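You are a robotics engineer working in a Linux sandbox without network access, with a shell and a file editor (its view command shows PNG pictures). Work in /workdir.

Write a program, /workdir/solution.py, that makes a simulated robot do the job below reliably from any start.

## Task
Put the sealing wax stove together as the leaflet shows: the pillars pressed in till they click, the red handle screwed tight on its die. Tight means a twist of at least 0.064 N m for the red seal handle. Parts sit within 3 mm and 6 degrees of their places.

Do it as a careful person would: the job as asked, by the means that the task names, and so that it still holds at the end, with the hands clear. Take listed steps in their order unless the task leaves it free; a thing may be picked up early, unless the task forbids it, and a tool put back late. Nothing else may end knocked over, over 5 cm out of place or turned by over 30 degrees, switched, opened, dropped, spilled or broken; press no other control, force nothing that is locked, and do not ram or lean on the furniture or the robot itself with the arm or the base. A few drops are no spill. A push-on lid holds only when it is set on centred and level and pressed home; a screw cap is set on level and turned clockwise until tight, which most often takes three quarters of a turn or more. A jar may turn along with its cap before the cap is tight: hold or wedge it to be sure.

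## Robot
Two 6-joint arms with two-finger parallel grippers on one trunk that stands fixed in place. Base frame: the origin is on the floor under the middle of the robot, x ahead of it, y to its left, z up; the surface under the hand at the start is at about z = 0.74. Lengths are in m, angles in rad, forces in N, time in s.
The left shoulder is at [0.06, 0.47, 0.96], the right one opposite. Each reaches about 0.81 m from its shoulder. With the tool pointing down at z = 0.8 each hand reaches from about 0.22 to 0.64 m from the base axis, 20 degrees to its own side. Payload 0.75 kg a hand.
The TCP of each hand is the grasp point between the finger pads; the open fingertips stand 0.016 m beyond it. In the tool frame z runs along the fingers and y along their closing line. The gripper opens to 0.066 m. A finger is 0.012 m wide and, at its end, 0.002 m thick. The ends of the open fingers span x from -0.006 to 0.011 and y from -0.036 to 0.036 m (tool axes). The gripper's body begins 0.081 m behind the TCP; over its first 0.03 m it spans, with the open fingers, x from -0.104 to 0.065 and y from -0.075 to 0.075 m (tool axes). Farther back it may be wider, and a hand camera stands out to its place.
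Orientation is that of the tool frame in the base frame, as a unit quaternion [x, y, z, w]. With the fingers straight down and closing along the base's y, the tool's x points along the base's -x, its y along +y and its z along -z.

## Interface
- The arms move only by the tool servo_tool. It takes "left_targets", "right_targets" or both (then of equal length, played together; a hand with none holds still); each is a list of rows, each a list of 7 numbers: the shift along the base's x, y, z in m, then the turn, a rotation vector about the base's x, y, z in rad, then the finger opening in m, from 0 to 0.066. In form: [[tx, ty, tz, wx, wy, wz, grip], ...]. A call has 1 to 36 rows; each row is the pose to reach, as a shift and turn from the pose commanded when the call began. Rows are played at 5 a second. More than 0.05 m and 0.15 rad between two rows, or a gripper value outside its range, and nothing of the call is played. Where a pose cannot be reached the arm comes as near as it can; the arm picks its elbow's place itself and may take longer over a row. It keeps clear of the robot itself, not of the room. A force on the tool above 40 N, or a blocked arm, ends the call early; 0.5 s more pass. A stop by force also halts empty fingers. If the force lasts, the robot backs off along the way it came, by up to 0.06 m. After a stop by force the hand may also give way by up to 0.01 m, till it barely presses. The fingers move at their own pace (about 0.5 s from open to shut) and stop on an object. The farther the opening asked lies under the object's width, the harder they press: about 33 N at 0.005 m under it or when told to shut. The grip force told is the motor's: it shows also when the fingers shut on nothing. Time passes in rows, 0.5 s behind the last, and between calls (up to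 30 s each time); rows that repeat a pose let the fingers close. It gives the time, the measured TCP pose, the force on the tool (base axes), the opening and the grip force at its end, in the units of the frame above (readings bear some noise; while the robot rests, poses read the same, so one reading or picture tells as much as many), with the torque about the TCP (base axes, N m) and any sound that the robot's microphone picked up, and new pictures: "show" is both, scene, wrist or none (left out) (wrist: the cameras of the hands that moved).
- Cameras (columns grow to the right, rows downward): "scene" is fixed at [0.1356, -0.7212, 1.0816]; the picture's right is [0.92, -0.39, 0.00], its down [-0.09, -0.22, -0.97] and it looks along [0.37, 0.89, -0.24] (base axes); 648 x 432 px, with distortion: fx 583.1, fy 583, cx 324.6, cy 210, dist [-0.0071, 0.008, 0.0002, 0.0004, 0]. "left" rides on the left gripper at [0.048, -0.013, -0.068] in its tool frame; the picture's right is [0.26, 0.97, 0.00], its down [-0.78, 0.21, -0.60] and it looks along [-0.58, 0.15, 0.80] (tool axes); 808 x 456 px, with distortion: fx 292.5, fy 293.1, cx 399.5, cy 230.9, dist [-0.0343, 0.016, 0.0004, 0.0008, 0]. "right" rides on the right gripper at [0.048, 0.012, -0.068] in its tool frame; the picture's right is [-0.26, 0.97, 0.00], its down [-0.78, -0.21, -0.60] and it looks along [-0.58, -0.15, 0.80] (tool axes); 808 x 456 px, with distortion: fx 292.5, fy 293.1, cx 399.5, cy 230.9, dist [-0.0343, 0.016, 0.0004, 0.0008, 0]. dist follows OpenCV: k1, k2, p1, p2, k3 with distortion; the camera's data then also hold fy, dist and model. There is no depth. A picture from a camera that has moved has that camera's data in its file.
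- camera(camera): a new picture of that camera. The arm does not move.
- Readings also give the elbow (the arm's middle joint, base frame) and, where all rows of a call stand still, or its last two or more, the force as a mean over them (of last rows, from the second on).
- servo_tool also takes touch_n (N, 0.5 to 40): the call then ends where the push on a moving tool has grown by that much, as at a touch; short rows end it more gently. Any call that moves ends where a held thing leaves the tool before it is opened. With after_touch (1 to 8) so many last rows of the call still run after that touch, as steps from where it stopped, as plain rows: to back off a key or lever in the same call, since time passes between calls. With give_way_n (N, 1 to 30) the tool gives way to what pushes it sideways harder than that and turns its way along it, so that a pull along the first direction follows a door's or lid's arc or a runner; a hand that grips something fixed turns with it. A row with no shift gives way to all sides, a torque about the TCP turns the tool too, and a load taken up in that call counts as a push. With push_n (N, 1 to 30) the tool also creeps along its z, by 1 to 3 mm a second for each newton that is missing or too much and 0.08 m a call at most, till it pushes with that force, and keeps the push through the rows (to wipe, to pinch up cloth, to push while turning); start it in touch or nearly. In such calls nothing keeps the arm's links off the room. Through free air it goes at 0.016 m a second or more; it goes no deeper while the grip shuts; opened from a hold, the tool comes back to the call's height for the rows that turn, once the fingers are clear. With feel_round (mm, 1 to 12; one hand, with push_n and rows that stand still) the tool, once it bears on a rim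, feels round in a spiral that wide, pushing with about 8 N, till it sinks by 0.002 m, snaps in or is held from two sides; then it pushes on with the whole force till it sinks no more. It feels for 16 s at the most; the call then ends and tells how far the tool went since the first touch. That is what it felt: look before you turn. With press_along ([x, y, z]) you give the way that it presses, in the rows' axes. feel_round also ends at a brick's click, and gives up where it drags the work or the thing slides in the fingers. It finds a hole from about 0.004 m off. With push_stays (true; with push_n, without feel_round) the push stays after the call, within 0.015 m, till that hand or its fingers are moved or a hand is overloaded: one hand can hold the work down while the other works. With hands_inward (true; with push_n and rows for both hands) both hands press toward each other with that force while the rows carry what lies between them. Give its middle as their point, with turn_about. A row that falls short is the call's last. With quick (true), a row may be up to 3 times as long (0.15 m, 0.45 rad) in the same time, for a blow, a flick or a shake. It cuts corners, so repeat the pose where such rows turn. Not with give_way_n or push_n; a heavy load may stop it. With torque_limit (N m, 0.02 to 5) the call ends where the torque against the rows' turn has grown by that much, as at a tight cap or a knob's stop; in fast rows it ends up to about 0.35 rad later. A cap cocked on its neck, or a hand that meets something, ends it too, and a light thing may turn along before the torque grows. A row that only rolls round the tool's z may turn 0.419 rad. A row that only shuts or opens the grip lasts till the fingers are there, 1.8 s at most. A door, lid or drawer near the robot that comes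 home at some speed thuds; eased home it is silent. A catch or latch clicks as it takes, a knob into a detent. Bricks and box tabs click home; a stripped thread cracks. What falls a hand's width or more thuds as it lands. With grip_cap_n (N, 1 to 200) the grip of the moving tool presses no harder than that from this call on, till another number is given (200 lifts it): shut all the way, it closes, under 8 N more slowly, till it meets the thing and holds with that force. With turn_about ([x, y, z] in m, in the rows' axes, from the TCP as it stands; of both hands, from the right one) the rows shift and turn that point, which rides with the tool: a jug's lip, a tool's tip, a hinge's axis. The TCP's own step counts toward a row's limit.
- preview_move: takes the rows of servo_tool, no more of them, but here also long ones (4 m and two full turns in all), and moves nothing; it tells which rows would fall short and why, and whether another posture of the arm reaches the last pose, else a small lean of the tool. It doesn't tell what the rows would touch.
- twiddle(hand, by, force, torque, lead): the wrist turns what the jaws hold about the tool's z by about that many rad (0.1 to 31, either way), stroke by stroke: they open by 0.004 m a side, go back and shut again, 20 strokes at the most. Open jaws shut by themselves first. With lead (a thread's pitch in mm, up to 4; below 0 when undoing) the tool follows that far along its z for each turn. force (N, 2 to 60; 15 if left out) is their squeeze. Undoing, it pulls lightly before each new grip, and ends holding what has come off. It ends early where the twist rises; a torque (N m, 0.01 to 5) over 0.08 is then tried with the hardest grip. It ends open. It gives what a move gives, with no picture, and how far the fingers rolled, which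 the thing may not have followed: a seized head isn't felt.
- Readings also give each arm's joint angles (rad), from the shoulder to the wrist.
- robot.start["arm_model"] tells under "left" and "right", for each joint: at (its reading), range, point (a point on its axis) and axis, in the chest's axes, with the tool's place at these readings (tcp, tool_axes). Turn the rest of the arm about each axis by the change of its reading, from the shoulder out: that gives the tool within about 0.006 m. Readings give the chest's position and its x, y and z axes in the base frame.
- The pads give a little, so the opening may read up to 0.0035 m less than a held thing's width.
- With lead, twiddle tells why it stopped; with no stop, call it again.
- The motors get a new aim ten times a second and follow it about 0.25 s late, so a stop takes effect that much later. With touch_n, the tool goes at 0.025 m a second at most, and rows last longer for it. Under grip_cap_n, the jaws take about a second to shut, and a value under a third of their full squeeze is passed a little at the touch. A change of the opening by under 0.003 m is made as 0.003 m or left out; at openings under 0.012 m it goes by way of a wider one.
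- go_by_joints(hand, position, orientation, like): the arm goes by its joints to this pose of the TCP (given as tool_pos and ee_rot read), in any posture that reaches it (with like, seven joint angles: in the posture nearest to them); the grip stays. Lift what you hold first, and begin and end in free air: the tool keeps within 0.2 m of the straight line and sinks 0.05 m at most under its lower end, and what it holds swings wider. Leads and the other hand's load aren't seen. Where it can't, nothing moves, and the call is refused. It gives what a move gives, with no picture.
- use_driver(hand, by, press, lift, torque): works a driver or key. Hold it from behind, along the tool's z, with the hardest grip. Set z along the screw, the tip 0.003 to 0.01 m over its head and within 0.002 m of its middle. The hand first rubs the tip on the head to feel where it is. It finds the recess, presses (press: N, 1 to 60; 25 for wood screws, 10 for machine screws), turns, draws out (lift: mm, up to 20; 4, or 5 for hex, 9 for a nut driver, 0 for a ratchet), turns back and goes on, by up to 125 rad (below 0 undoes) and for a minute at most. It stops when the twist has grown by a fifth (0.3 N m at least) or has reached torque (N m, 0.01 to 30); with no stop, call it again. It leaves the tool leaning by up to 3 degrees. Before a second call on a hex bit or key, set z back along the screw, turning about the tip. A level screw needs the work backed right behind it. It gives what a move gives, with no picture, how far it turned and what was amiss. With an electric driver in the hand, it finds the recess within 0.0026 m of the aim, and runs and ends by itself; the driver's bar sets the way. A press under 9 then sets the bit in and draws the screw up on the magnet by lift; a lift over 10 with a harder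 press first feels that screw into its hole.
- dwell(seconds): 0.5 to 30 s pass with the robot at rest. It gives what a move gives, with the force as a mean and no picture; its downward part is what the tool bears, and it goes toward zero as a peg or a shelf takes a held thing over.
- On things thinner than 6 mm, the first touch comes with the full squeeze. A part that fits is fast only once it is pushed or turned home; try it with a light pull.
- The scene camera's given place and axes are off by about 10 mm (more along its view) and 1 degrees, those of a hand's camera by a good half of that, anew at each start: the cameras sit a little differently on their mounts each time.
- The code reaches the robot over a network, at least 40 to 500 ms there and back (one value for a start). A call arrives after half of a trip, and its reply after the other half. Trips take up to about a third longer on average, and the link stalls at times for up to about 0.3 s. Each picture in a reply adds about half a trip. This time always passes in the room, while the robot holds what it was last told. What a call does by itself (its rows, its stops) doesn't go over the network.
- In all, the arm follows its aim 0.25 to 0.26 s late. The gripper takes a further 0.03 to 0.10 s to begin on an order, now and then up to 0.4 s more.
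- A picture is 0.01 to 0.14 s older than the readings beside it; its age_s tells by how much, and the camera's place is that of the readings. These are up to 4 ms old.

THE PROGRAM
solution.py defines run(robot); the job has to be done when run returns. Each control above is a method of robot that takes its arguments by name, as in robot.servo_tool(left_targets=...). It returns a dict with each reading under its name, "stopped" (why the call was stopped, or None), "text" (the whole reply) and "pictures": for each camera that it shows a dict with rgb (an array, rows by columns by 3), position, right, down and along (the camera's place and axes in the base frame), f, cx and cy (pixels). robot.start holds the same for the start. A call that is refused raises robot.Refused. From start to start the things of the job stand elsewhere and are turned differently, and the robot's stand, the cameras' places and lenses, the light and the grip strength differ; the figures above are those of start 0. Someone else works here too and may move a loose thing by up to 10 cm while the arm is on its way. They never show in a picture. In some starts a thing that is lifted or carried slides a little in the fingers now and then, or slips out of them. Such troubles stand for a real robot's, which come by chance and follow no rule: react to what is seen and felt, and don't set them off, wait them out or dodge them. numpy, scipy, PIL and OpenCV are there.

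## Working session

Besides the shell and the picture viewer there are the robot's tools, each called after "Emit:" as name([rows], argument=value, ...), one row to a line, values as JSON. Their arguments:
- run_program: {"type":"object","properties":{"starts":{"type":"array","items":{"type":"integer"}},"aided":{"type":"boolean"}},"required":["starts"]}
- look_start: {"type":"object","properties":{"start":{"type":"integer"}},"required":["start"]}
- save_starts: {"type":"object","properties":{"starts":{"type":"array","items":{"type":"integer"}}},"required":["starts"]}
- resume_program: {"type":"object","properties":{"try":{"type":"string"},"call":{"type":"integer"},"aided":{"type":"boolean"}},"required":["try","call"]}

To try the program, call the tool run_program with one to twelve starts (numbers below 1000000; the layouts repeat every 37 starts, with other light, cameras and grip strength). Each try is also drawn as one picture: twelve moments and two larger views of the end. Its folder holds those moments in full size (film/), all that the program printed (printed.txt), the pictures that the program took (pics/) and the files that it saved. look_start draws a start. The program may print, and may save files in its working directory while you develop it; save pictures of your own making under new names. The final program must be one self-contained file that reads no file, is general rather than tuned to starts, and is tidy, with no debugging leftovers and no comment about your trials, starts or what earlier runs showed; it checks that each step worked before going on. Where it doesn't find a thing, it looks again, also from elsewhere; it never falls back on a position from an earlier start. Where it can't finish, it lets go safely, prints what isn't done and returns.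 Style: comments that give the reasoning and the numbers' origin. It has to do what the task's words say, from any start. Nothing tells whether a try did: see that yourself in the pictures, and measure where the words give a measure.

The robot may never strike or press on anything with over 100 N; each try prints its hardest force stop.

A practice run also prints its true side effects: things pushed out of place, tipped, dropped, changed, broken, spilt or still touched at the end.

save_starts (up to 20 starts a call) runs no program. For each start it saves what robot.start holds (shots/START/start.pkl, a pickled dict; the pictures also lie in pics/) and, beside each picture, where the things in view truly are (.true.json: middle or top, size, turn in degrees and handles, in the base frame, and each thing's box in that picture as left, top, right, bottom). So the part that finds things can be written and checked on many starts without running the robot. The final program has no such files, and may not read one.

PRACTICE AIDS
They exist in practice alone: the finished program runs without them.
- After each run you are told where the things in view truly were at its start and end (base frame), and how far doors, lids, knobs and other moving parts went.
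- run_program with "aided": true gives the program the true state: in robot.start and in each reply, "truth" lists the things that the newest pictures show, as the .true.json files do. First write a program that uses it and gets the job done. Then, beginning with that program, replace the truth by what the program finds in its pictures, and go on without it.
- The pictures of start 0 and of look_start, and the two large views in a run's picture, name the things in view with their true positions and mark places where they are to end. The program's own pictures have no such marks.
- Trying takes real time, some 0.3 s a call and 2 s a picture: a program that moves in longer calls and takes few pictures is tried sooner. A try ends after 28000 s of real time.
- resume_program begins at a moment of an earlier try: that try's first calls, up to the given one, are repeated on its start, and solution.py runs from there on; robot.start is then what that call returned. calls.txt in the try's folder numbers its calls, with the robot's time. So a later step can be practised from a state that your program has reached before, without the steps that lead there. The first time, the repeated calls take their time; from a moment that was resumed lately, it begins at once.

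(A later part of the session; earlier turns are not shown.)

Emit:
save_starts(starts=[32,33,34,35,36,37,38,74])

```text
shots/32: start.pkl, pics/000_scene.true.json, pics/000_right.true.json, pics/000_left.true.json
shots/33: start.pkl, pics/000_scene.true.json, pics/000_right.true.json, pics/000_left.true.json
shots/34: start.pkl, pics/000_scene.true.json, pics/000_right.true.json, pics/000_left.true.json
shots/35: start.pkl, pics/000_scene.true.json, pics/000_right.true.json, pics/000_left.true.json
shots/36: start.pkl, pics/000_scene.true.json, pics/000_right.true.json, pics/000_left.true.json
shots/37: start.pkl, pics/000_scene.true.json, pics/000_right.true.json, pics/000_left.true.json
shots/38: start.pkl, pics/000_scene.true.json, pics/000_right.true.json, pics/000_left.true.json
shots/74: start.pkl, pics/000_scene.true.json, pics/000_right.true.json, pics/000_left.true.json
```

View /workdir/v/right0.png

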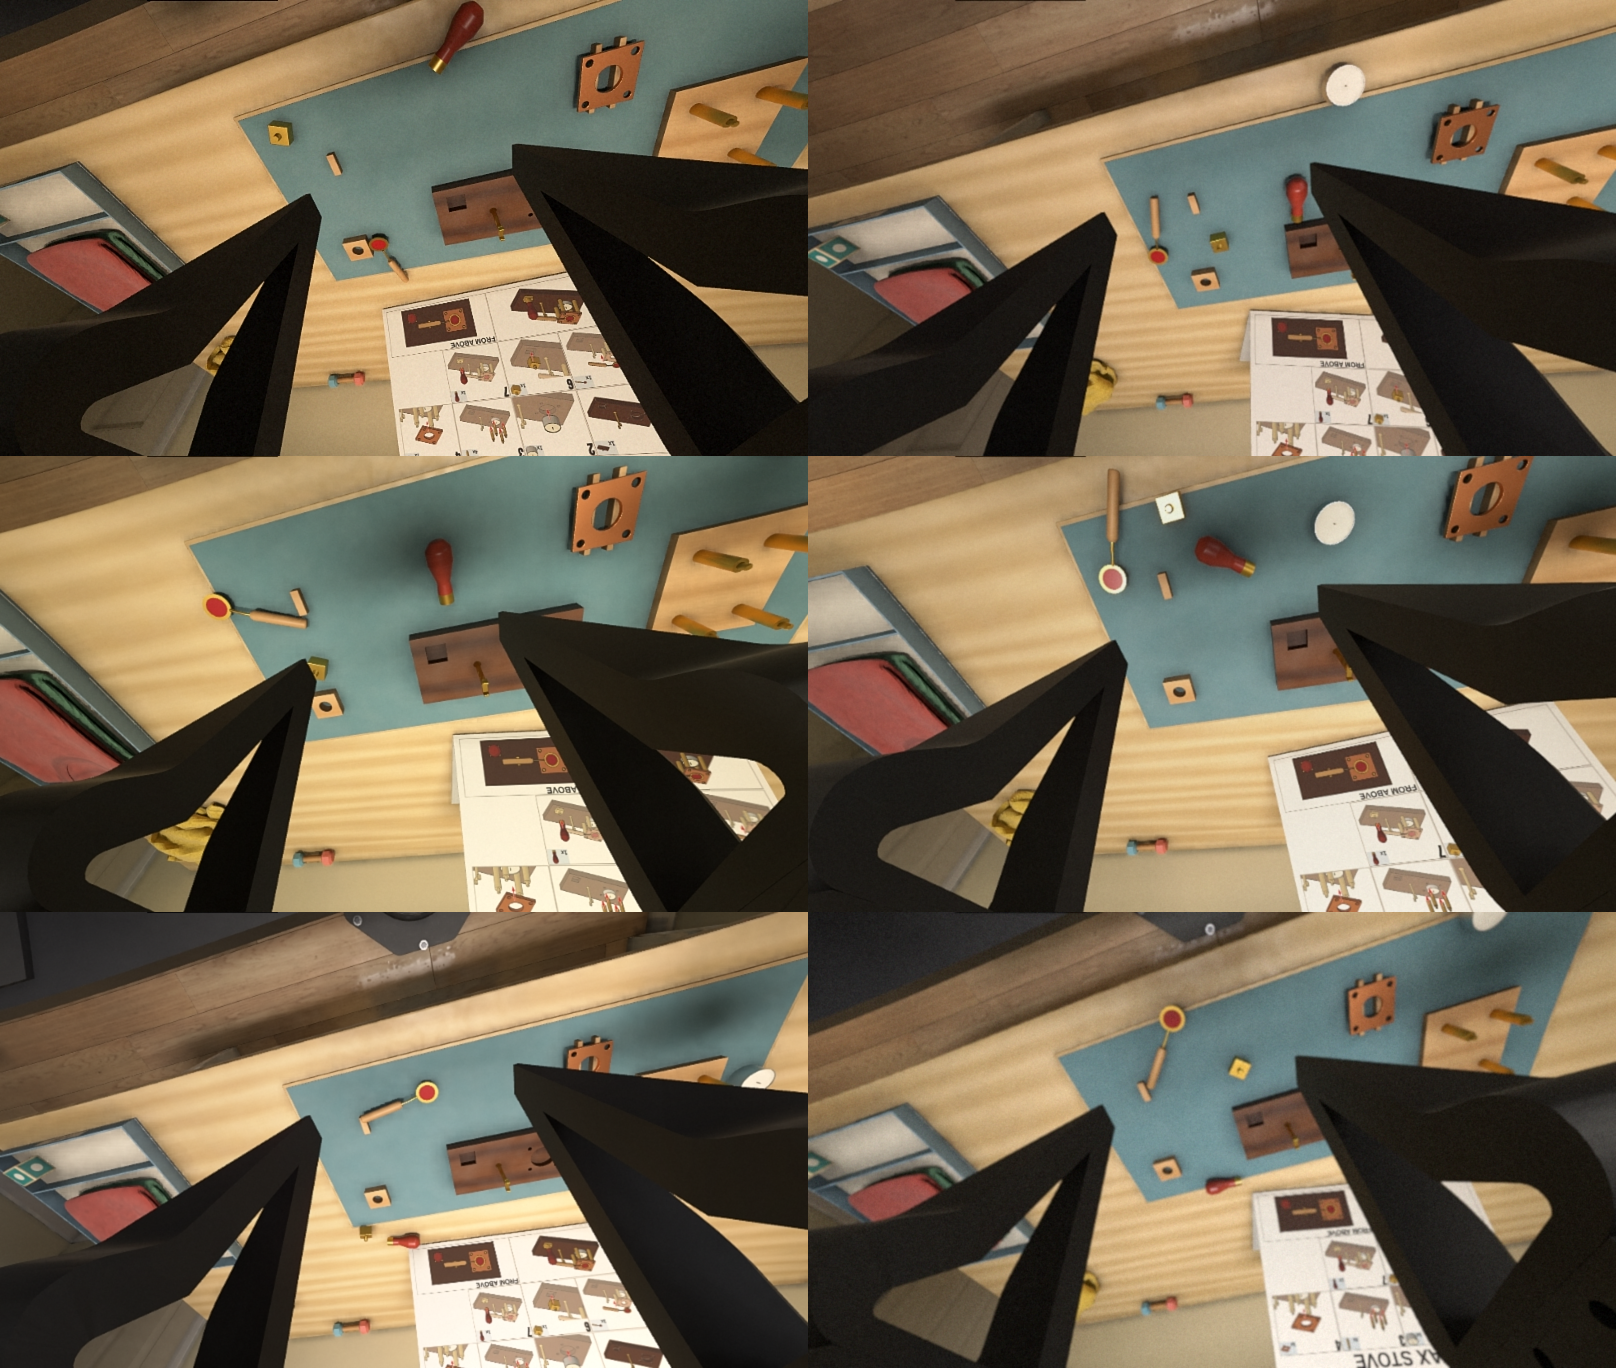

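```bash
cd /workdir; cat > lay.py <<'E'
import json,pickle,numpy as np
for i in list(range(39))+[74]:
    T={}
    for c in ['scene','left','right']:
        for x in json.load(open(f'/workdir/shots/{i}/pics/000_{c}.true.json'))['things']: T[x['name']]=x
    s=pickle.load(open(f'shots/{i}/start.pkl','rb'))
    b=T['wax project board']
    f=lambda n:'%.3f %6.3f y%4d t%2d'%(*T[n]['centre'][:2],T[n]['yaw'],T[n]['tilt']) if n in T else '-'
    print('%2d'%i,b['centre'][:2],b['yaw'],'| tea',f('tea light'),'| sp',f('wax melting spoon'),'| die',f('square brass seal die'),'| h',f('red seal handle'),'| leaf',f('wax stove leaflet'), [n for n in T if n not in ('tea light','wax melting spoon','square brass seal die','red seal handle','wax stove leaflet','wax project board','brass pillar','copper hob plate','walnut stove base')])
E
python3 lay.py; python3 -c "
import pickle
for i in range(0,12):
    s=pickle.load(open(f'/workdir/shots/{i}/start.pkl','rb'))
    print(i,s['left_tool_pos'],s['right_tool_pos'],s['chest position'],s['arm_model']['left']['point'][1],s['right']['f'] if 'right' in s else s['pictures']['right']['f'], s['pictures']['right']['dist'],s['pictures']['right']['cx'],s['pictures']['left']['f'])
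"
```

```text
 0 [0.455, 0.1] -90.0 | tea 0.284  0.318 y 158 t15 | sp 0.576 -0.116 y  10 t 8 | die 0.327 -0.184 y 157 t 0 | h 0.287  0.041 y 129 t92 | leaf - []
 1 [0.555, 0.05] -90.0 | tea 0.380  0.009 y-156 t13 | sp 0.520 -0.256 y 163 t 6 | die 0.559 -0.168 y   3 t 0 | h 0.509 -0.050 y  63 t83 | leaf - []
 2 [0.455, 0.05] -90.0 | tea 0.334  0.283 y-111 t 0 | sp 0.387 -0.244 y  64 t 6 | die 0.474 -0.199 y -25 t 0 | h 0.387 -0.019 y  67 t83 | leaf - []
 3 [0.455, 0.05] -90.0 | tea 0.356  0.001 y-145 t 0 | sp 0.322 -0.228 y 159 t 9 | die 0.309 -0.157 y -88 t 0 | h 0.368 -0.112 y  54 t83 | leaf 0.779  0.125 y -82 t 0 []
 4 [0.505, 0.05] -90.0 | tea 0.493  0.364 y 134 t 0 | sp 0.411 -0.126 y -80 t 0 | die 0.674 -0.262 y -17 t23 | h 0.719 -0.193 y 158 t82 | leaf - []
 5 [0.455, 0.05] -90.0 | tea 0.301  0.262 y-123 t 0 | sp 0.335 -0.137 y -40 t 6 | die 0.393 -0.042 y  50 t 0 | h 0.602 -0.126 y 149 t83 | leaf - []
 6 [0.505, 0.1] -90.0 | tea 0.504  0.245 y  81 t 0 | sp 0.438 -0.035 y 126 t 6 | die 0.524 -0.193 y -68 t 0 | h 0.381 -0.128 y-170 t83 | leaf - []
 7 [0.505, 0.05] -90.0 | tea 0.484  0.375 y  44 t 0 | sp 0.411 -0.158 y-164 t 6 | die 0.655 -0.220 y 167 t 0 | h 0.570 -0.299 y-129 t92 | leaf - []
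 8 [0.455, 0.1] -90.0 | tea 0.348  0.091 y  38 t 0 | sp 0.401 -0.151 y 102 t 0 | die 0.282 -0.031 y  93 t21 | h 0.483 -0.157 y  73 t83 | leaf 0.783  0.154 y -82 t 0 []
 9 [0.455, 0.05] -90.0 | tea 0.319  0.067 y-113 t 0 | sp 0.316 -0.097 y  69 t 6 | die 0.601 -0.270 y 108 t 0 | h 0.422 -0.155 y -60 t82 | leaf - []
10 [0.455, 0.05] -90.0 | tea 0.370  0.383 y 137 t 0 | sp 0.545 -0.286 y -57 t10 | die 0.348 -0.019 y  -5 t 0 | h 0.550 -0.151 y  63 t83 | leaf - []
11 [0.455, 0.1] -90.0 | tea 0.324  0.050 y-148 t 0 | sp 0.409 -0.132 y-120 t31 | die 0.563 -0.213 y-126 t 0 | h 0.392  0.044 y -83 t83 | leaf - []
12 [0.505, 0.05] -90.0 | tea 0.462  0.377 y  81 t 0 | sp 0.394 -0.018 y  -9 t 6 | die 0.477 -0.200 y   2 t 0 | h 0.643 -0.115 y   1 t81 | leaf - []
13 [0.455, 0.05] -90.0 | tea 0.353  0.291 y 175 t 0 | sp 0.311 -0.132 y  84 t 6 | die 0.610 -0.209 y  57 t 0 | h 0.443 -0.232 y  88 t83 | leaf - []
14 [0.455, 0.1] -90.0 | tea 0.342  0.413 y 136 t 0 | sp 0.317 -0.116 y -38 t 2 | die 0.484 -0.062 y 103 t 0 | h 0.596 -0.048 y -61 t83 | leaf - []
15 [0.455, 0.05] -90.0 | tea 0.320  0.031 y 145 t 0 | sp 0.314 -0.165 y -34 t 2 | die 0.442 -0.175 y  32 t 0 | h 0.630 -0.228 y  26 t92 | leaf 0.743  0.082 y -91 t 0 []
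16 [0.455, 0.05] -90.0 | tea 0.341  0.276 y-111 t 0 | sp 0.306 -0.116 y 123 t10 | die 0.602 -0.101 y -98 t 0 | h 0.512 -0.299 y-140 t92 | leaf - []
17 [0.505, 0.05] -90.0 | tea 0.352  0.045 y-175 t 0 | sp 0.465 -0.067 y  99 t 6 | die 0.521 -0.146 y -63 t 0 | h 0.640 -0.235 y-140 t83 | leaf - []
18 [0.455, 0.05] -90.0 | tea 0.354  0.018 y -52 t 0 | sp 0.365 -0.128 y -79 t 0 | die 0.464 -0.202 y 152 t 0 | h 0.281 -0.030 y 160 t88 | leaf - []
19 [0.455, 0.1] -90.0 | tea 0.363  0.427 y-107 t 0 | sp 0.431 -0.155 y  83 t 6 | die 0.277 -0.073 y -89 t 0 | h 0.628 -0.127 y -12 t92 | leaf 0.771  0.190 y -84 t 0 []
20 [0.455, 0.05] -90.0 | tea 0.372  0.254 y  49 t 0 | sp 0.450 -0.153 y  81 t 6 | die 0.313 -0.081 y-158 t 0 | h 0.569 -0.303 y -53 t92 | leaf 0.755  0.075 y -97 t 0 []
21 [0.455, 0.05] -90.0 | tea 0.388  0.020 y  43 t 0 | sp 0.449 -0.244 y-108 t 7 | die 0.516 -0.267 y  82 t 0 | h 0.624 -0.089 y -76 t92 | leaf - []
22 [0.455, 0.05] -90.0 | tea 0.495  0.168 y -78 t 0 | sp 0.338 -0.147 y  77 t 6 | die 0.405 -0.060 y-102 t 0 | h 0.665 -0.155 y-145 t83 | leaf - []
23 [0.455, 0.05] -90.0 | tea 0.368  0.307 y  27 t 0 | sp 0.547 -0.300 y 151 t 2 | die 0.605 -0.059 y  49 t 0 | h 0.405 -0.251 y -36 t83 | leaf - []
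24 [0.455, 0.05] -90.0 | tea 0.280  0.277 y -78 t13 | sp 0.310 -0.107 y  10 t 2 | die 0.384 -0.003 y  91 t 0 | h 0.616 -0.134 y -25 t75 | leaf - []
25 [0.455, 0.05] -90.0 | tea 0.458  0.374 y -32 t 0 | sp 0.341 -0.107 y  23 t 6 | die 0.438 -0.262 y -87 t 0 | h 0.624 -0.076 y  50 t75 | leaf - []
26 [0.455, 0.1] -90.0 | tea 0.291  0.334 y -40 t23 | sp 0.385 -0.147 y  40 t 0 | die 0.543 -0.260 y  75 t 0 | h 0.369  0.015 y  53 t83 | leaf 0.757  0.065 y -87 t 0 []
27 [0.505, 0.15] -90.0 | tea 0.354  0.336 y 116 t 0 | sp 0.387 -0.014 y -34 t 6 | die 0.518 -0.181 y  -6 t 0 | h 0.523  0.002 y -29 t83 | leaf - []
28 [0.455, 0.05] -90.0 | tea 0.362  0.291 y  33 t 0 | sp 0.378 -0.188 y-168 t 0 | die 0.317 -0.067 y   0 t 0 | h 0.344 -0.022 y  24 t83 | leaf - []
29 [0.455, 0.05] -90.0 | tea 0.422  0.354 y-105 t 0 | sp 0.353 -0.148 y  93 t 6 | die 0.317 -0.022 y -19 t 0 | h 0.600 -0.111 y  62 t83 | leaf - []
30 [0.455, 0.05] -90.0 | tea 0.492  0.351 y -52 t 0 | sp 0.506 -0.281 y 175 t 6 | die 0.446 -0.177 y -31 t 0 | h 0.623 -0.103 y   2 t75 | leaf - []
31 [0.555, 0.05] -90.0 | tea 0.382  0.145 y -69 t14 | sp 0.506 -0.010 y -86 t 6 | die 0.551 -0.237 y  56 t 0 | h 0.431 -0.014 y  58 t83 | leaf - []
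32 [0.455, 0.05] -90.0 | tea 0.380  0.016 y-163 t 0 | sp 0.370 -0.163 y -43 t 0 | die 0.536 -0.250 y-134 t 0 | h 0.622 -0.039 y   4 t75 | leaf - []
33 [0.555, 0.1] -90.0 | tea 0.429  0.070 y-135 t 0 | sp 0.565 -0.099 y 116 t 6 | die 0.478 -0.081 y  11 t 0 | h 0.690 -0.213 y  37 t83 | leaf - []
34 [0.505, 0.1] -90.0 | tea 0.486  0.445 y  67 t22 | sp 0.494 -0.192 y -60 t 6 | die 0.596 -0.217 y 109 t 0 | h 0.363 -0.148 y 159 t80 | leaf - []
35 [0.455, 0.05] -90.0 | tea 0.458  0.398 y-166 t18 | sp 0.329 -0.200 y   0 t 2 | die 0.628 -0.182 y -12 t19 | h 0.305 -0.035 y 157 t82 | leaf - []
36 [0.455, 0.05] -90.0 | tea 0.328  0.337 y 140 t 0 | sp 0.393 -0.157 y-105 t 0 | die 0.493 -0.095 y  96 t 0 | h 0.454 -0.259 y 135 t83 | leaf - []
37 [0.455, 0.1] -90.0 | tea 0.284  0.318 y 158 t15 | sp 0.576 -0.116 y  10 t 8 | die 0.327 -0.184 y 157 t 0 | h 0.287  0.041 y 129 t92 | leaf - []
38 [0.555, 0.05] -90.0 | tea 0.380  0.009 y-156 t13 | sp 0.520 -0.256 y 163 t 6 | die 0.559 -0.168 y   3 t 0 | h 0.509 -0.050 y  63 t83 | leaf - []
74 [0.455, 0.1] -90.0 | tea 0.284  0.318 y 158 t15 | sp 0.576 -0.116 y  10 t 8 | die 0.327 -0.184 y 157 t 0 | h 0.287  0.041 y 129 t92 | leaf - []
0 [0.3614, 0.3697, 1.0665] [0.2886, -0.0044, 1.0432] [0.0001, -0.0, 0.96] [0.06, 0.47, 0.0] 292.5 [-0.0343  0.016   0.0004  0.0008  0.    ] 399.5 292.5
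1 [0.3113, 0.1677, 1.0838] [0.3315, -0.1205, 1.0344] [0.0, -0.0, 0.9599] [0.06, 0.47, 0.0] 292.5 [-0.0343  0.016   0.0004  0.0008  0.    ] 399.5 292.5
2 [0.3589, 0.2139, 1.0603] [0.3492, -0.046, 1.0159] [0.0, -0.0001, 0.96] [0.06, 0.47, 0.0] 292.5 [-0.0343  0.016   0.0004  0.0008  0.    ] 399.5 292.5
3 [0.377, 0.1795, 0.9867] [0.3371, -0.1024, 1.0295] [-0.0, -0.0, 0.9599] [0.06, 0.47, 0.0] 292.5 [-0.0343  0.016   0.0004  0.0008  0.    ] 399.5 292.5
4 [0.3829, 0.2269, 0.9894] [0.2784, -0.0768, 1.0809] [-0.0, -0.0, 0.96] [0.06, 0.47, 0.0] 292.5 [-0.0343  0.016   0.0004  0.0008  0.    ] 399.5 292.5
5 [0.3502, 0.2283, 1.0511] [0.2805, -0.0681, 1.0839] [-0.0001, 0.0002, 0.9599] [0.06, 0.47, 0.0] 292.5 [-0.0343  0.016   0.0004  0.0008  0.    ] 399.5 292.5
6 [0.4265, 0.3717, 1.0549] [0.3506, -0.0281, 0.9586] [0.0001, -0.0001, 0.9601] [0.06, 0.47, 0.0] 292.5 [-0.0343  0.016   0.0004  0.0008  0.    ] 399.5 292.5
7 [0.3068, 0.1756, 1.0777] [0.2805, -0.067, 1.0385] [0.0, -0.0001, 0.96] [0.06, 0.47, 0.0] 292.5 [-0.0343  0.016   0.0004  0.0008  0.    ] 399.5 292.5
8 [0.4568, 0.3046, 1.0107] [0.3431, -0.08, 0.9997] [-0.0, 0.0001, 0.9602] [0.06, 0.47, 0.0] 292.5 [-0.0343  0.016   0.0004  0.0008  0.    ] 399.5 292.5
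9 [0.3126, 0.1647, 1.0535] [0.3464, -0.0624, 0.9594] [0.0001, 0.0001, 0.96] [0.06, 0.47, 0.0] 292.5 [-0.0343  0.016   0.0004  0.0008  0.    ] 399.5 292.5
10 [0.3694, 0.1921, 0.9822] [0.3465, -0.0618, 1.0132] [-0.0001, 0.0001, 0.96] [0.06, 0.47, 0.0] 292.5 [-0.0343  0.016   0.0004  0.0008  0.    ] 399.5 292.5
11 [0.3446, 0.2371, 1.0843] [0.2792, -0.0713, 1.0745] [-0.0001, -0.0001, 0.9599] [0.06, 0.47, 0.0] 292.5 [-0.0343  0.016   0.0004  0.0008  0.    ] 399.5 292.5
```

```bash
mkdir -p /workdir/dev && cd /workdir/dev && cat > x_common.py <<'E'
import numpy as np, pickle, time, cv2
from scipy.spatial.transform import Rotation as Rot
class Log:
    def __init__(s, robot):
        s.r=robot; s.rec=[]; s.Refused=robot.Refused; s.start=robot.start
        s.rec.append(('start',{},s.pack(robot.start),''))
        s.tag=''
    def pack(s,o):
        o=dict(o)
        if 'pictures' in o:
            P={}
            for c,p in o['pictures'].items():
                p=dict(p); p['png']=cv2.imencode('.png',p.pop('rgb')[:,:,::-1])[1].tobytes(); P[c]=p
            o['pictures']=P
        for c in ('left','right','scene'): o.pop(c,None)
        return o
    def __getattr__(s,n):
        f=getattr(s.r,n)
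        def g(**k):
            o=f(**k); s.rec.append((n,k,s.pack(o),s.tag)); return o
        return g
    def save(s): pickle.dump(s.rec,open('log.pkl','wb'))
DOWN=np.diag([-1.,1,-1])
SH={'left':np.array([.06,.47,.96]),'right':np.array([.06,-.47,.96])}
def rz(a): return Rot.from_rotvec([0,0,a]).as_matrix()
def ry(a): return Rot.from_rotvec([0,a,0]).as_matrix()
def ori(h,lean=0,roll=0): return rz(h)@ry(-lean)@DOWN@rz(roll)
def radial(hand,p): return np.arctan2(p[1]-SH[hand][1],p[0]-SH[hand][0])
class B:
    def __init__(s,robot):
        s.r=robot; s.o=robot.start; s.g={'left':.066,'right':.066}
        s.cmd={h:s.pose(h) for h in s.g}
    def pose(s,h): return np.array(s.o[h+'_tool_pos']),Rot.from_quat(s.o[h+'_ee_rot']).as_matrix()
    def go(s,h,p=None,R=None,g=None,hold=1,step=.04,**k):
        p0,R0=s.cmd[h]
        p=p0 if p is None else np.array(p,float); R=R0 if R is None else R
        if g is not None: s.g[h]=g
        d=p-p0; w=Rot.from_matrix(R@R0.T).as_rotvec()
        n=max(1,int(np.ceil(max(np.linalg.norm(d)/step,np.linalg.norm(w)/.14))))
        rows=[[*(d*min(i,n)/n),*(w*min(i,n)/n),s.g[h]] for i in range(1,n+1+hold)]
        s.o=s.r.servo_tool(**{h+'_targets':[[float(x) for x in r] for r in rows]},**k)
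        s.cmd[h]=(p,R)
        q,Q=s.pose(h)
        print(h,'t %.1f'%s.o['time'],'cmd',np.round(p,4),'err',np.round((q-p)*1e3,1),np.round(np.degrees(Rot.from_matrix(Q@R.T).as_rotvec()),2),'F',s.o[h+'_contact_force'],s.o[h+'_torque'],'g',s.o[h+'_grip_width'],s.o['stopped'])
        return s.o
E
cat > x1.py <<'E'
def run(robot):
    r=Log(robot); b=B(r)
    try: body(r,b)
    finally: r.save()
def body(r,b):
    T={t['name']:t for t in r.start['truth']}
    bd=np.array(T['wax project board']['centre']); bd[2]=0
    base=bd+[.05,-.02,0]
    D=np.radians
    for h in ('left','right'):
        for g in (.05,.03,.012,0.,.066):
            r.tag='grip'; o=b.go(h,g=g,hold=3,show='wrist')
    print(o['text'])
    def view(h,p,lean=0,roll=0,dh=0,show='wrist'):
        r.tag='view'
        return b.go(h,p,ori(radial(h,p)+D(dh),D(lean),D(roll)),hold=2,show=show)
    b.go('right',[.3,-.25,1.0],ori(.5))
    h='left'
    view(h,bd+[-.06,.25,.95]); view(h,bd+[-.02,.22,.87],show='both')
    view(h,bd+[-.03,.19,.84],0,0)
    view(h,bd+[-.09,.09,.86]); view(h,bd+[-.09,.09,.80],show='both')
    view(h,base+[-.02,.06,.9],10); view(h,base+[0,.05,.85],15); view(h,base+[0,.05,.81],15,show='both')
    view(h,base+[0,.05,.86],15); 
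    view(h,base+[0,.05,.86],15,80); view(h,base+[0,.05,.86],15,160); view(h,base+[0,.05,.82],25,160,show='both')
    view(h,base+[0,.0,.88],30,160); view(h,base+[0,.0,.88],30,80);view(h,base+[0,.0,.88],30,0); view(h,base+[0,.0,.88],30,-80)
    view(h,base+[0.05,.08,.95],35,0,30)
    view(h,[.3,.3,1.0])
    h='right'
    view(h,base+[-.06,-.1,.92],10); view(h,base+[-.025,-.07,.85],20); view(h,base+[-.025,-.07,.81],20,show='both')
    view(h,base+[-.025,-.07,.86],20,80);view(h,base+[-.025,-.07,.86],20,160,show='both');view(h,base+[-.025,-.07,.86],20,0);view(h,base+[-.025,-.07,.86],20,-80)
    for n in ('wax melting spoon','red seal handle','square brass seal die'):
        c=np.array(T[n]['centre'])
        view(h,[c[0],c[1],.87],5); view(h,[c[0],c[1],.80],5);view(h,[c[0],c[1],.80],5,80);view(h,[c[0],c[1],.80],5,-80); view(h,[c[0],c[1],.87],5)
    view(h,bd+[.08,-.26,.83],5)
    view(h,[.3,-.25,1.0])
    h='left'
    c=np.array(T['tea light']['centre'])
    view(h,[c[0],c[1],.87]); view(h,[c[0],c[1],.81]); view(h,[c[0],c[1],.9])
E
cat x_common.py x1.py > ../solution.py
```

```text
(no output)
```

Emit:
run_program(starts=[2], aided=true)

```text
start 2: the program ran to its end; ended at 147 s after 56 calls; force stops 0; side effects: none; picture: runs/004_start2/film.png
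truly, at the start (base frame, m): tea light middle [0.334, 0.283, 0.757], turned -111.0 degrees; copper hob plate middle [0.365, 0.14, 0.761], turned -90.0 degrees; wax melting spoon middle [0.387, -0.244, 0.754], turned 64.0 degrees; square brass seal die middle [0.474, -0.199, 0.76], turned -25.0 degrees; brass pillar middle [0.425, 0.24, 0.78], turned 90.0 degrees; brass pillar middle [0.425, 0.3, 0.78], turned 90.0 degrees; brass pillar middle [0.495, 0.24, 0.78], turned 90.0 degrees; brass pillar middle [0.495, 0.3, 0.78], turned 90.0 degrees; red seal handle middle [0.387, -0.019, 0.759], turned 67.0 degrees; wax project board middle [0.455, 0.05, 0.75], turned -90.0 degrees; walnut stove base middle [0.505, 0.03, 0.784], turned -90.0 degrees
truly, at the end (base frame, m): tea light middle [0.334, 0.283, 0.757], turned -111.0 degrees; copper hob plate middle [0.365, 0.14, 0.761], turned -90.0 degrees; wax melting spoon middle [0.387, -0.244, 0.754], turned 64.0 degrees; square brass seal die middle [0.474, -0.199, 0.76], turned -25.0 degrees; brass pillar middle [0.425, 0.24, 0.78], turned 90.0 degrees; brass pillar middle [0.425, 0.3, 0.78], turned 90.0 degrees; brass pillar middle [0.495, 0.24, 0.78], turned 90.0 degrees; brass pillar middle [0.495, 0.3, 0.78], turned 90.0 degrees; red seal handle middle [0.387, -0.019, 0.759], turned 67.0 degrees; wax project board middle [0.455, 0.05, 0.75], turned -90.0 degrees; walnut stove base middle [0.505, 0.03, 0.784], turned -90.0 degrees
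.03 0.15 0.23] F [1.6, 1.0, 4.5] [-0.18, 0.15, 0.07] g 0.0657 None
right t 95.6 cmd [ 0.387 -0.244  0.8  ] err [-1.4 -0.6  7.5] [ 0.12 -0.98  0.  ] F [1.8, -0.2, 0.9] [0.19, -0.15, -0.05] g 0.0657 None
right t 100.9 cmd [ 0.387 -0.244  0.8  ] err [-3.8 -1.8  5.8] [-0.12  1.97 -0.27] F [-3.0, -1.2, 2.9] [-0.06, 0.24, -0.1] g 0.0657 None
right t 104.2 cmd [ 0.387 -0.244  0.87 ] err [-5.9 -4.9 -3.7] [-0.06  1.74 -0.02] F [-1.0, -1.3, -7.1] [0.21, -0.12, -0.01] g 0.0657 None
right t 106.8 cmd [ 0.387 -0.019  0.87 ] err [-3.5 -2.3  1.8] [ 0.27  1.28 -0.1 ] F [-10.8, -14.3, -1.2] [0.23, -0.1, -0.01] g 0.0657 None
right t 108.5 cmd [ 0.387 -0.019  0.8  ] err [-2.7 -1.2  7.6] [ 0.74  0.88 -0.21] F [2.0, 2.3, 3.9] [-0.22, 0.13, 0.0] g 0.0657 None
right t 111.9 cmd [ 0.387 -0.019  0.8  ] err [-1.5 -3.8  1.4] [ 0.08 -0.6  -0.12] F [-2.8, -4.6, 1.4] [0.16, -0.1, 0.05] g 0.0657 None
right t 117.2 cmd [ 0.387 -0.019  0.8  ] err [-3.1 -4.4  2.2] [-1.17  2.1  -0.17] F [-9.9, -14.6, 1.7] [0.27, -0.07, -0.06] g 0.0657 None
right t 120.5 cmd [ 0.387 -0.019  0.87 ] err [ -4.6  -6.3 -15.6] [-1.08  2.13  0.25] F [2.9, 5.2, -5.2] [0.13, 0.02, -0.02] g 0.0657 None
right t 122.8 cmd [ 0.474 -0.199  0.87 ] err [-2.2 -3.2 -6.6] [ 0.3   1.62 -0.02] F [13.9, 8.5, -3.5] [0.01, -0.02, -0.02] g 0.0657 None
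right t 124.5 cmd [ 0.474 -0.199  0.8  ] err [-1.2 -1.5  6.7] [1.06 0.29 0.  ] F [2.1, 1.9, 3.2] [-0.17, 0.17, 0.0] g 0.0657 None
right t 127.8 cmd [ 0.474 -0.199  0.8  ] err [-2.6 -2.2  3.2] [-0.16 -0.54 -0.3 ] F [4.4, 1.5, 0.7] [-0.05, 0.23, -0.05] g 0.0657 None
right t 133.2 cmd [ 0.474 -0.199  0.8  ] err [-5.2 -3.5  3.8] [-0.24  2.14 -0.32] F [-10.5, -6.5, 2.4] [0.22, -0.13, -0.06] g 0.0657 None
right t 136.5 cmd [ 0.474 -0.199  0.87 ] err [ -6.7  -4.6 -10.3] [-0.18  2.43 -0.02] F [0.5, 1.2, -6.7] [0.14, -0.09, -0.01] g 0.0657 None
right t 138.2 cmd [ 0.535 -0.21   0.83 ] err [-5.3 -5.3  2. ] [ 0.62  0.9  -0.02] F [-13.7, -7.3, 1.0] [0.15, -0.17, -0.05] g 0.0657 None
right t 141.1 cmd [ 0.3  -0.25  1.  ] err [ 2.5 -1.1  1.1] [ 0.42  1.14 -0.21] F [8.5, 7.1, 1.7] [0.2, -0.13, 0.03] g 0.0657 None
left t 143.2 cmd [0.334 0.283 0.87 ] err [-2.1 -0.4  6.7] [-0.87 -0.09 -0.24] F [-0.1, -0.6, 4.4] [0.2, 0.14, -0.03] g 0.0657 None
left t 145.0 cmd [0.334 0.283 0.81 ] err [-1.2 -0.9  7.6] [-0.87 -0.09 -0.13] F [1.3, -0.5, 5.2] [0.21, 0.11, -0.04] g 0.0657 None
left t 146.9 cmd [0.334 0.283 0.9  ] err [-6.2  2.6 -3.9] [-0.18  1.37 -0.24] F [0.8, -0.4, -7.2] [-0.22, -0.16, 0.0] g 0.0657 None
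```

```bash
cd /workdir; ls runs/004_start2 runs/004_start2/film; ls runs/004_start2/pics | wc -l; head -c 7500 runs/004_start2/printed.txt; head -5 runs/004_start2/calls.txt | cut -c1-300
```

```text
runs/004_start2:
calls.txt
film
film.png
log.pkl
pics
printed.txt
solution.py

runs/004_start2/film:
00_0s.png
01_11s.png
02_24s.png
03_37s.png
04_47s.png
05_59s.png
06_71s.png
07_83s.png
08_96s.png
09_117s.png
10_133s.png
11_147s.png
128
left t 1.6 cmd [0.3589 0.2139 1.0603] err [ 0.1 -0.2  0. ] [-0.    0.   -0.11] F [0.4, 0.6, -0.2] [-0.08, -0.14, 0.01] g 0.0502 None
left t 3.5 cmd [0.3589 0.2139 1.0603] err [ 0.  -0.1  0. ] [-0.    0.   -0.11] F [0.1, 0.5, -1.3] [-0.09, -0.1, 0.02] g 0.03 None
left t 5.4 cmd [0.3589 0.2139 1.0603] err [ 0.1 -0.2  0.1] [-0.    0.   -0.11] F [-4.0, 3.6, -3.2] [-0.15, -0.16, -0.01] g 0.0122 None
left t 7.4 cmd [0.3589 0.2139 1.0603] err [ 0.1 -0.2  0.1] [-0.    0.   -0.11] F [2.8, -2.3, 2.7] [0.07, 0.08, -0.03] g 0.0 None
left t 9.6 cmd [0.3589 0.2139 1.0603] err [ 0.1 -0.2  0.2] [-0.    0.   -0.11] F [-4.1, 3.6, -3.4] [-0.14, -0.17, 0.01] g 0.0657 None
right t 11.3 cmd [ 0.3492 -0.046   1.0159] err [-0.3 -0.2 -1.3] [0. 0. 0.] F [5.0, 8.7, 3.0] [-0.2, 0.02, -0.01] g 0.0502 None
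right t 13.2 cmd [ 0.3492 -0.046   1.0159] err [ 0.  -0.4 -1.3] [-0.11 -0.11  0.  ] F [3.0, 3.2, 1.6] [0.05, 0.1, 0.02] g 0.03 None
right t 15.2 cmd [ 0.3492 -0.046   1.0159] err [-0.3 -0.5 -1.4] [0. 0. 0.] F [5.9, 8.0, 3.6] [-0.25, 0.02, -0.02] g 0.0122 None
right t 17.1 cmd [ 0.3492 -0.046   1.0159] err [-0.1 -0.8 -1.2] [-0.11 -0.    0.  ] F [-5.1, -7.1, -5.3] [0.25, -0.01, 0.03] g 0.0 None
right t 19.2 cmd [ 0.3492 -0.046   1.0159] err [ 0.  -0.7 -1. ] [-0.11 -0.11  0.  ] F [-1.6, -2.6, -1.4] [0.06, 0.12, -0.02] g 0.0657 None
time: 19.2
left_tool_pos: [0.3589, 0.2138, 1.0603]
left_ee_rot: [0.002, 1.0, 0.006, -0.006]
left_contact_force: [0.5, -0.4, 0.8]
left_mean force: [1.29, -1.0, 1.21]
left_torque: [0.05, 0.07, -0.02]
left_grip_width: 0.0657
left_finger_force: 0.1
left_joint angles: [0.71, 0.127, 0.0, 1.408, 0.0, 1.621, 0.705]
left_elbow: [0.1338, 0.4069, 1.2501]
right_tool_pos: [0.3492, -0.0467, 1.0149]
right_ee_rot: [-0.003, 1.0, -0.008, -0.004]
right_contact_force: [-1.6, -2.6, -1.4]
right_mean force: [-1.9, -2.76, -1.42]
right_torque: [0.06, 0.12, -0.02]
right_grip_width: 0.0657
right_finger_force: 0.0
right_joint angles: [0.972, 0.604, 0.0, 0.829, 0.0, 1.728, 0.965]
right_elbow: [0.1839, -0.2891, 1.173]
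right joints allow a turn about the tool's z of: [2.094, -4.014]
chest position: [0.0, -0.0001, 0.96]
chest axes: [[1.0, 0.0, 0.0], [0.0, 1.0, 0.0], [0.0, 0.0, 1.0]]
right t 21.6 cmd [ 0.3  -0.25  1.  ] err [-0.8  0.9  3.2] [ 0.19  1.11 -0.05] F [8.6, 7.7, 2.6] [-0.22, 0.14, 0.05] g 0.0657 None
left t 23.5 cmd [0.395 0.3   0.95 ] err [-1.3 -1.2  3.7] [-0.64  0.27  0.2 ] F [4.5, -2.4, 4.2] [0.19, 0.16, -0.02] g 0.0657 None
left t 25.4 cmd [0.435 0.27  0.87 ] err [-4.4  1.9  0.9] [-0.42  0.69 -0.06] F [-9.0, 4.0, 1.4] [0.0, 0.14, 0.03] g 0.0657 None
left t 27.3 cmd [0.425 0.24  0.84 ] err [-2.   1.4  3. ] [-0.55  0.16 -0.19] F [-5.3, 3.7, 1.7] [-0.06, -0.16, -0.02] g 0.0657 None
left t 29.3 cmd [0.365 0.14  0.86 ] err [-2.1  1.2  3.3] [-0.24  0.6  -0.29] F [-6.9, 6.7, -0.4] [-0.13, -0.08, -0.01] g 0.0657 None
left t 31.0 cmd [0.365 0.14  0.8  ] err [-0.9 -0.4  5.1] [-0.58  0.38 -0.14] F [1.4, -2.0, 4.2] [0.17, 0.15, -0.01] g 0.0657 None
left t 33.5 cmd [0.485 0.09  0.9  ] err [-4.   1.6 -0.9] [-0.01  0.55 -0.19] F [-12.8, 12.2, -1.1] [-0.15, -0.18, 0.02] g 0.0657 None
left t 35.2 cmd [0.505 0.08  0.85 ] err [-0.6  1.2  2.1] [-0.31  0.12 -0.18] F [2.1, -2.4, 4.5] [0.22, 0.17, -0.02] g 0.0657 None
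left t 36.7 cmd [0.505 0.08  0.81 ] err [-1.6  2.2  2.7] [-0.4   0.16 -0.3 ] F [1.8, -2.2, 4.4] [0.26, 0.12, 0.01] g 0.0657 None
left t 38.7 cmd [0.505 0.08  0.86 ] err [ -5.5   5.3 -21.8] [ 1.28  2.   -0.28] F [1.5, -0.3, -6.5] [-0.18, -0.2, 0.01] g 0.0657 None
left t 42.0 cmd [0.505 0.08  0.86 ] err [ -4.9   2.8 -10.6] [1.06 2.63 0.01] F [-7.9, 5.7, -2.1] [-0.13, -0.24, 0.07] g 0.0657 None
left t 45.4 cmd [0.505 0.08  0.86 ] err [-2.2  3.9 -6.4] [1.98 1.68 0.29] F [-1.8, 0.8, 0.5] [0.04, 0.16, 0.04] g 0.0657 None
left t 47.1 cmd [0.505 0.08  0.82 ] err [ -4.3   5.1 -17.1] [2.5  2.44 0.07] F [13.2, -11.7, -6.4] [0.23, 0.17, -0.03] g 0.0657 None
left t 49.0 cmd [0.505 0.03  0.88 ] err [ -7.8   5.1 -23.1] [3.15 2.55 0.03] F [5.5, -5.5, -5.5] [0.13, 0.22, -0.01] g 0.0657 None
left t 52.3 cmd [0.505 0.03  0.88 ] err [ -4.2   3.3 -16.6] [ 1.83  2.65 -0.87] F [6.2, -6.7, -1.9] [0.09, 0.22, -0.02] g 0.0657 None
left t 55.7 cmd [0.505 0.03  0.88 ] err [ -3.8   3.4 -20. ] [ 1.23  1.78 -0.74] F [2.8, -2.2, -6.3] [-0.14, -0.19, -0.03] g 0.0657 None
left t 59.0 cmd [0.505 0.03  0.88 ] err [ -2.4   4.9 -18.8] [1.72 0.7  0.55] F [11.0, -10.2, -4.3] [0.12, 0.25, 0.07] g 0.0657 None
left t 61.7 cmd [0.555 0.11  0.95 ] err [ -3.    0.4 -19.6] [ 0.97  1.17 -0.3 ] F [13.8, -11.5, -1.3] [0.1, 0.21, 0.12] g 0.0657 None
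left t 64.9 cmd [0.3 0.3 1. ] err [ 0.3 -3.8  1.6] [-0.44  0.5   0.04] F [8.1, -6.2, 0.6] [-0.09, -0.23, 0.03] g 0.0657 None
right t 67.6 cmd [ 0.445 -0.07   0.92 ] err [-2.2 -4.8  0.4] [ 0.36  1.18 -0.07] F [-11.0, -12.4, -1.2] [-0.11, 0.0, 0.02] g 0.0657 None
right t 69.5 cmd [ 0.48 -0.04  0.85] err [-2.9 -1.6  6.3] [0.69 0.77 0.4 ] F [0.1, 0.8, 3.6] [-0.18, 0.1, 0.02] g 0.0657 None
right t 71.1 cmd [ 0.48 -0.04  0.81] err [-1.9 -0.7  7.2] [0.61 0.62 0.48] F [0.6, 0.8, 3.7] [-0.25, 0.15, 0.06] g 0.0657 None
right t 74.6 cmd [ 0.48 -0.04  0.86] err [ -5.2  -6.7 -18.2] [-1.83  0.97 -0.04] F [4.0, 3.1, -5.9] [0.0, -0.04, 0.03] g 0.0657 None
right t 77.9 cmd [ 0.48 -0.04  0.86] err [-4.  -5.4 -8.7] [-2.65  0.82 -0.19] F [-3.9, -3.5, -3.8] [0.17, -0.12, -0.01] g 0.0657 None
right t 83.4 cmd [ 0.48 -0.04  0.86] err [ -6.6  -4.5 -12.5] [-0.72  2.08  0.26] F [-3.8, -3.9, -5.1] [0.18, -0.16, 0.02] g 0.0657 None
right t 86.8 cmd [ 0.48 -0.04  0.86] err [-2.6 -3.6  0.6] [-1.04  2.26  0.  ] F [-12.0, -12.2, -0.4] [0.24, -0.08, -0.05] g 0.0657 None
right t 90.5 cmd [ 0.387 -0.244  0.87 ] err [-1.4 -1.5  0.2] [0.27 1.   0.55] F [8.8, 6.3, -3.2] [0.03, -0.26, 0.09] g 0.0657 None
right t 92.2 cmd [ 0.387 -0.244  0.8  ] err [-2.5 -1.9  9.3] [1.03 0.15 0.23] F [1.6, 1.0, 4.5] [-0.18, 0.15, 0.07] g 0.0657 None
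right t 95.6 cmd [ 0.387 -0.244  0.8  ] err [-1.4 -0.6  7.5] [ 0.12 -0.98  0.  ] F [1.8, -0.2, 0.9] [0.19, -0.15, -0.05] g 0.0657 None
right t 100.9 cmd [ 0.387 -0.244  0.8  ] err [-3.8 -1.8  5.8] [-0.12  1.97 -0.27] F [-3.0, -1.2, 2.9] [-0.06, 0.24, -0.1] g 0.0657 None
right t 104.2 cmd [ 0.387 -0.244  0.87 ] err [-5.9 -4.9 -3.7] [-0.06  1.74 -0.02] F [-1.0, -1.3, -7.1] [0.21, -0.12, -0.01] g 0.0657 None
right t 106.8 cmd [ 0.387 -0.019  0.87 ] err [-3.5 -2.3  1.8] [ 0.27  1.28 -0.1 ] F [-10.8, -14.3, -1.2] [0.23, -0.1, -0.01] g 0.0657 None
right t 108.5 cmd [ 0.387 -0.019  0.8  ] err [-2.7 -1.2  7.6] [ 0.74  0.88 -0.21] F [2.0, 2.3, 3.9] [-0.22, 0.13, 0.0] g 0.0657 None
right t 111.9 cmd [ 0.387 -0.019  0.8  ] err [-1.5 -3.8  1.4] [ 0.08 -0.6  -0.12] F [-2.8, -4.6, 1.4] [0.16, -0.1, 0.05] g 0.0657 None
right t 117.2 cmd [ 0.387 -0.019  0.8  ] err [-3.1 -4.4  2.2] [-1.17  2.1  -0.17] F [-9.9, -14.6, 1.7] [0.27, -0.07, -0.06] g 0.0657 None
right t 120.5 cmd [ 0.387 -0.019  0.87 ] err [ -4.6  -6.3 -15.6] [-1.08  2.13  0.25] F [2.9, 5.2, -5.2] [0.13, 0.02, -0.02] g 0.0657 None
right t 122.8 cmd [ 0.474 -0.199  0.87 ] err [-2.2 -3.2 -6.6] [ 0.3   1.62 -0.02] F [13.9, 8.5, -3.5] [0.01, -0.02, -0.02] g 0.0657 None
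right t 124.5 cmd [ 0.474 -0.199  0.8  ] err [-1.2 -1.5  6.7] [1.06 0.29 0.  ] F [2.1, 1.9, 3.2] [-0.17, 0.17, 0.0] g 0.0657 None
right t 127.8 cmd [ 0.474 -0.199  0.8  ] err [-2.6 -2.2  3.2] [-0.16 -0.54 -0.3 ] F [4.4, 1.5, 0.7] [-0.05, 0.23, -0.05] g 0.0657 None
right t 133.2 cmd [ 0.474 -0.199  0.8  ] err [-5.2 -3.5  3.8] [-0.24  2.14 -0.32] F [-10.5, -6.5, 2.4] [0.22, -0.13, -0.06] g 0.0657 Non1 1.6 s servo_tool
2 3.5 s servo_tool
3 5.4 s servo_tool
4 7.4 s servo_tool
5 9.6 s servo_tool
```

View /workdir/runs/004_start2/film.png

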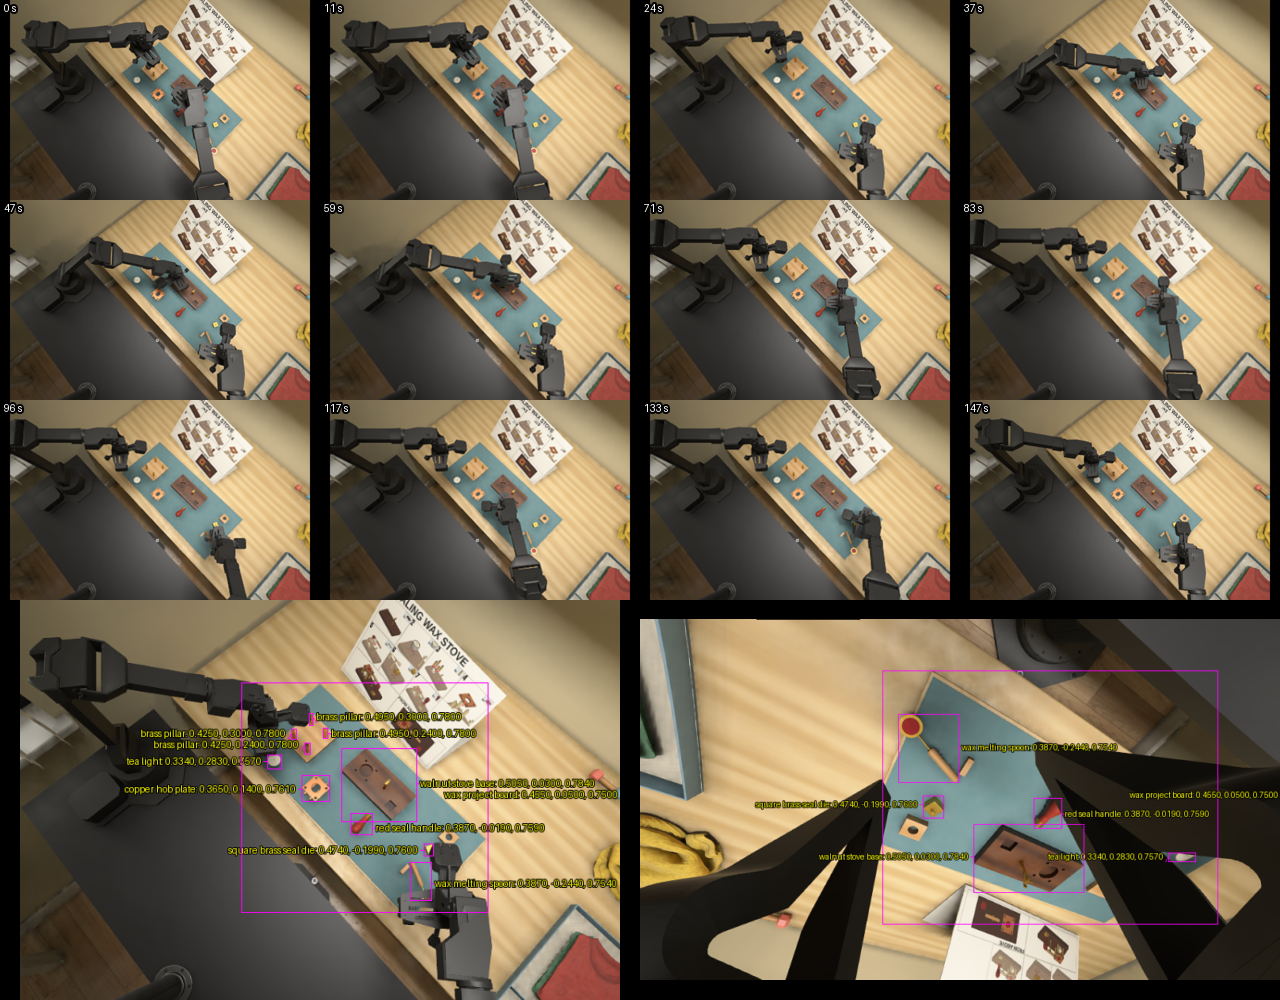

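```bash
cd /workdir/dev; cat > lg.py <<'E'
import pickle,cv2,numpy as np,glob
from scipy.spatial.transform import Rotation as Rot
np.set_printoptions(precision=4,suppress=True,linewidth=170)
def rundir(n): return sorted(glob.glob(f'/workdir/runs/{n:03d}_*'))[0]
def load(n): return pickle.load(open(rundir(n)+'/log.pkl','rb'))
def img(p): return cv2.imdecode(np.frombuffer(p['png'],np.uint8),1)
def mont(ims,cols,path,labels=None,scale=1):
    ims=[cv2.resize(i,None,fx=scale,fy=scale,interpolation=cv2.INTER_CUBIC if scale>1 else cv2.INTER_AREA) for i in ims]
    h=max(i.shape[0] for i in ims); w=max(i.shape[1] for i in ims); rows=-(-len(ims)//cols)
    M=np.zeros((h*rows,w*cols,3),np.uint8)
    for k,i in enumerate(ims):
        y,x=k//cols*h,k%cols*w
        M[y:y+i.shape[0],x:x+i.shape[1]]=i if i.ndim==3 else i[...,None]
        if labels is not None: cv2.putText(M,str(labels[k]),(x+4,y+16),0,.55,(0,255,255),1,cv2.LINE_AA)
    cv2.imwrite('/workdir/v/'+path,M)
E
python3 -c "
from lg import *
L=load(4)
ks=[13,14,16,19,22,23]
mont([img(L[k][2]['pictures']['left']) for k in ks],2,'a.png',ks)
ks=[31,32,33,38,43,48]
mont([img(L[k][2]['pictures']['right']) for k in ks],2,'b.png',ks)
"
```

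```text
(no output)
```

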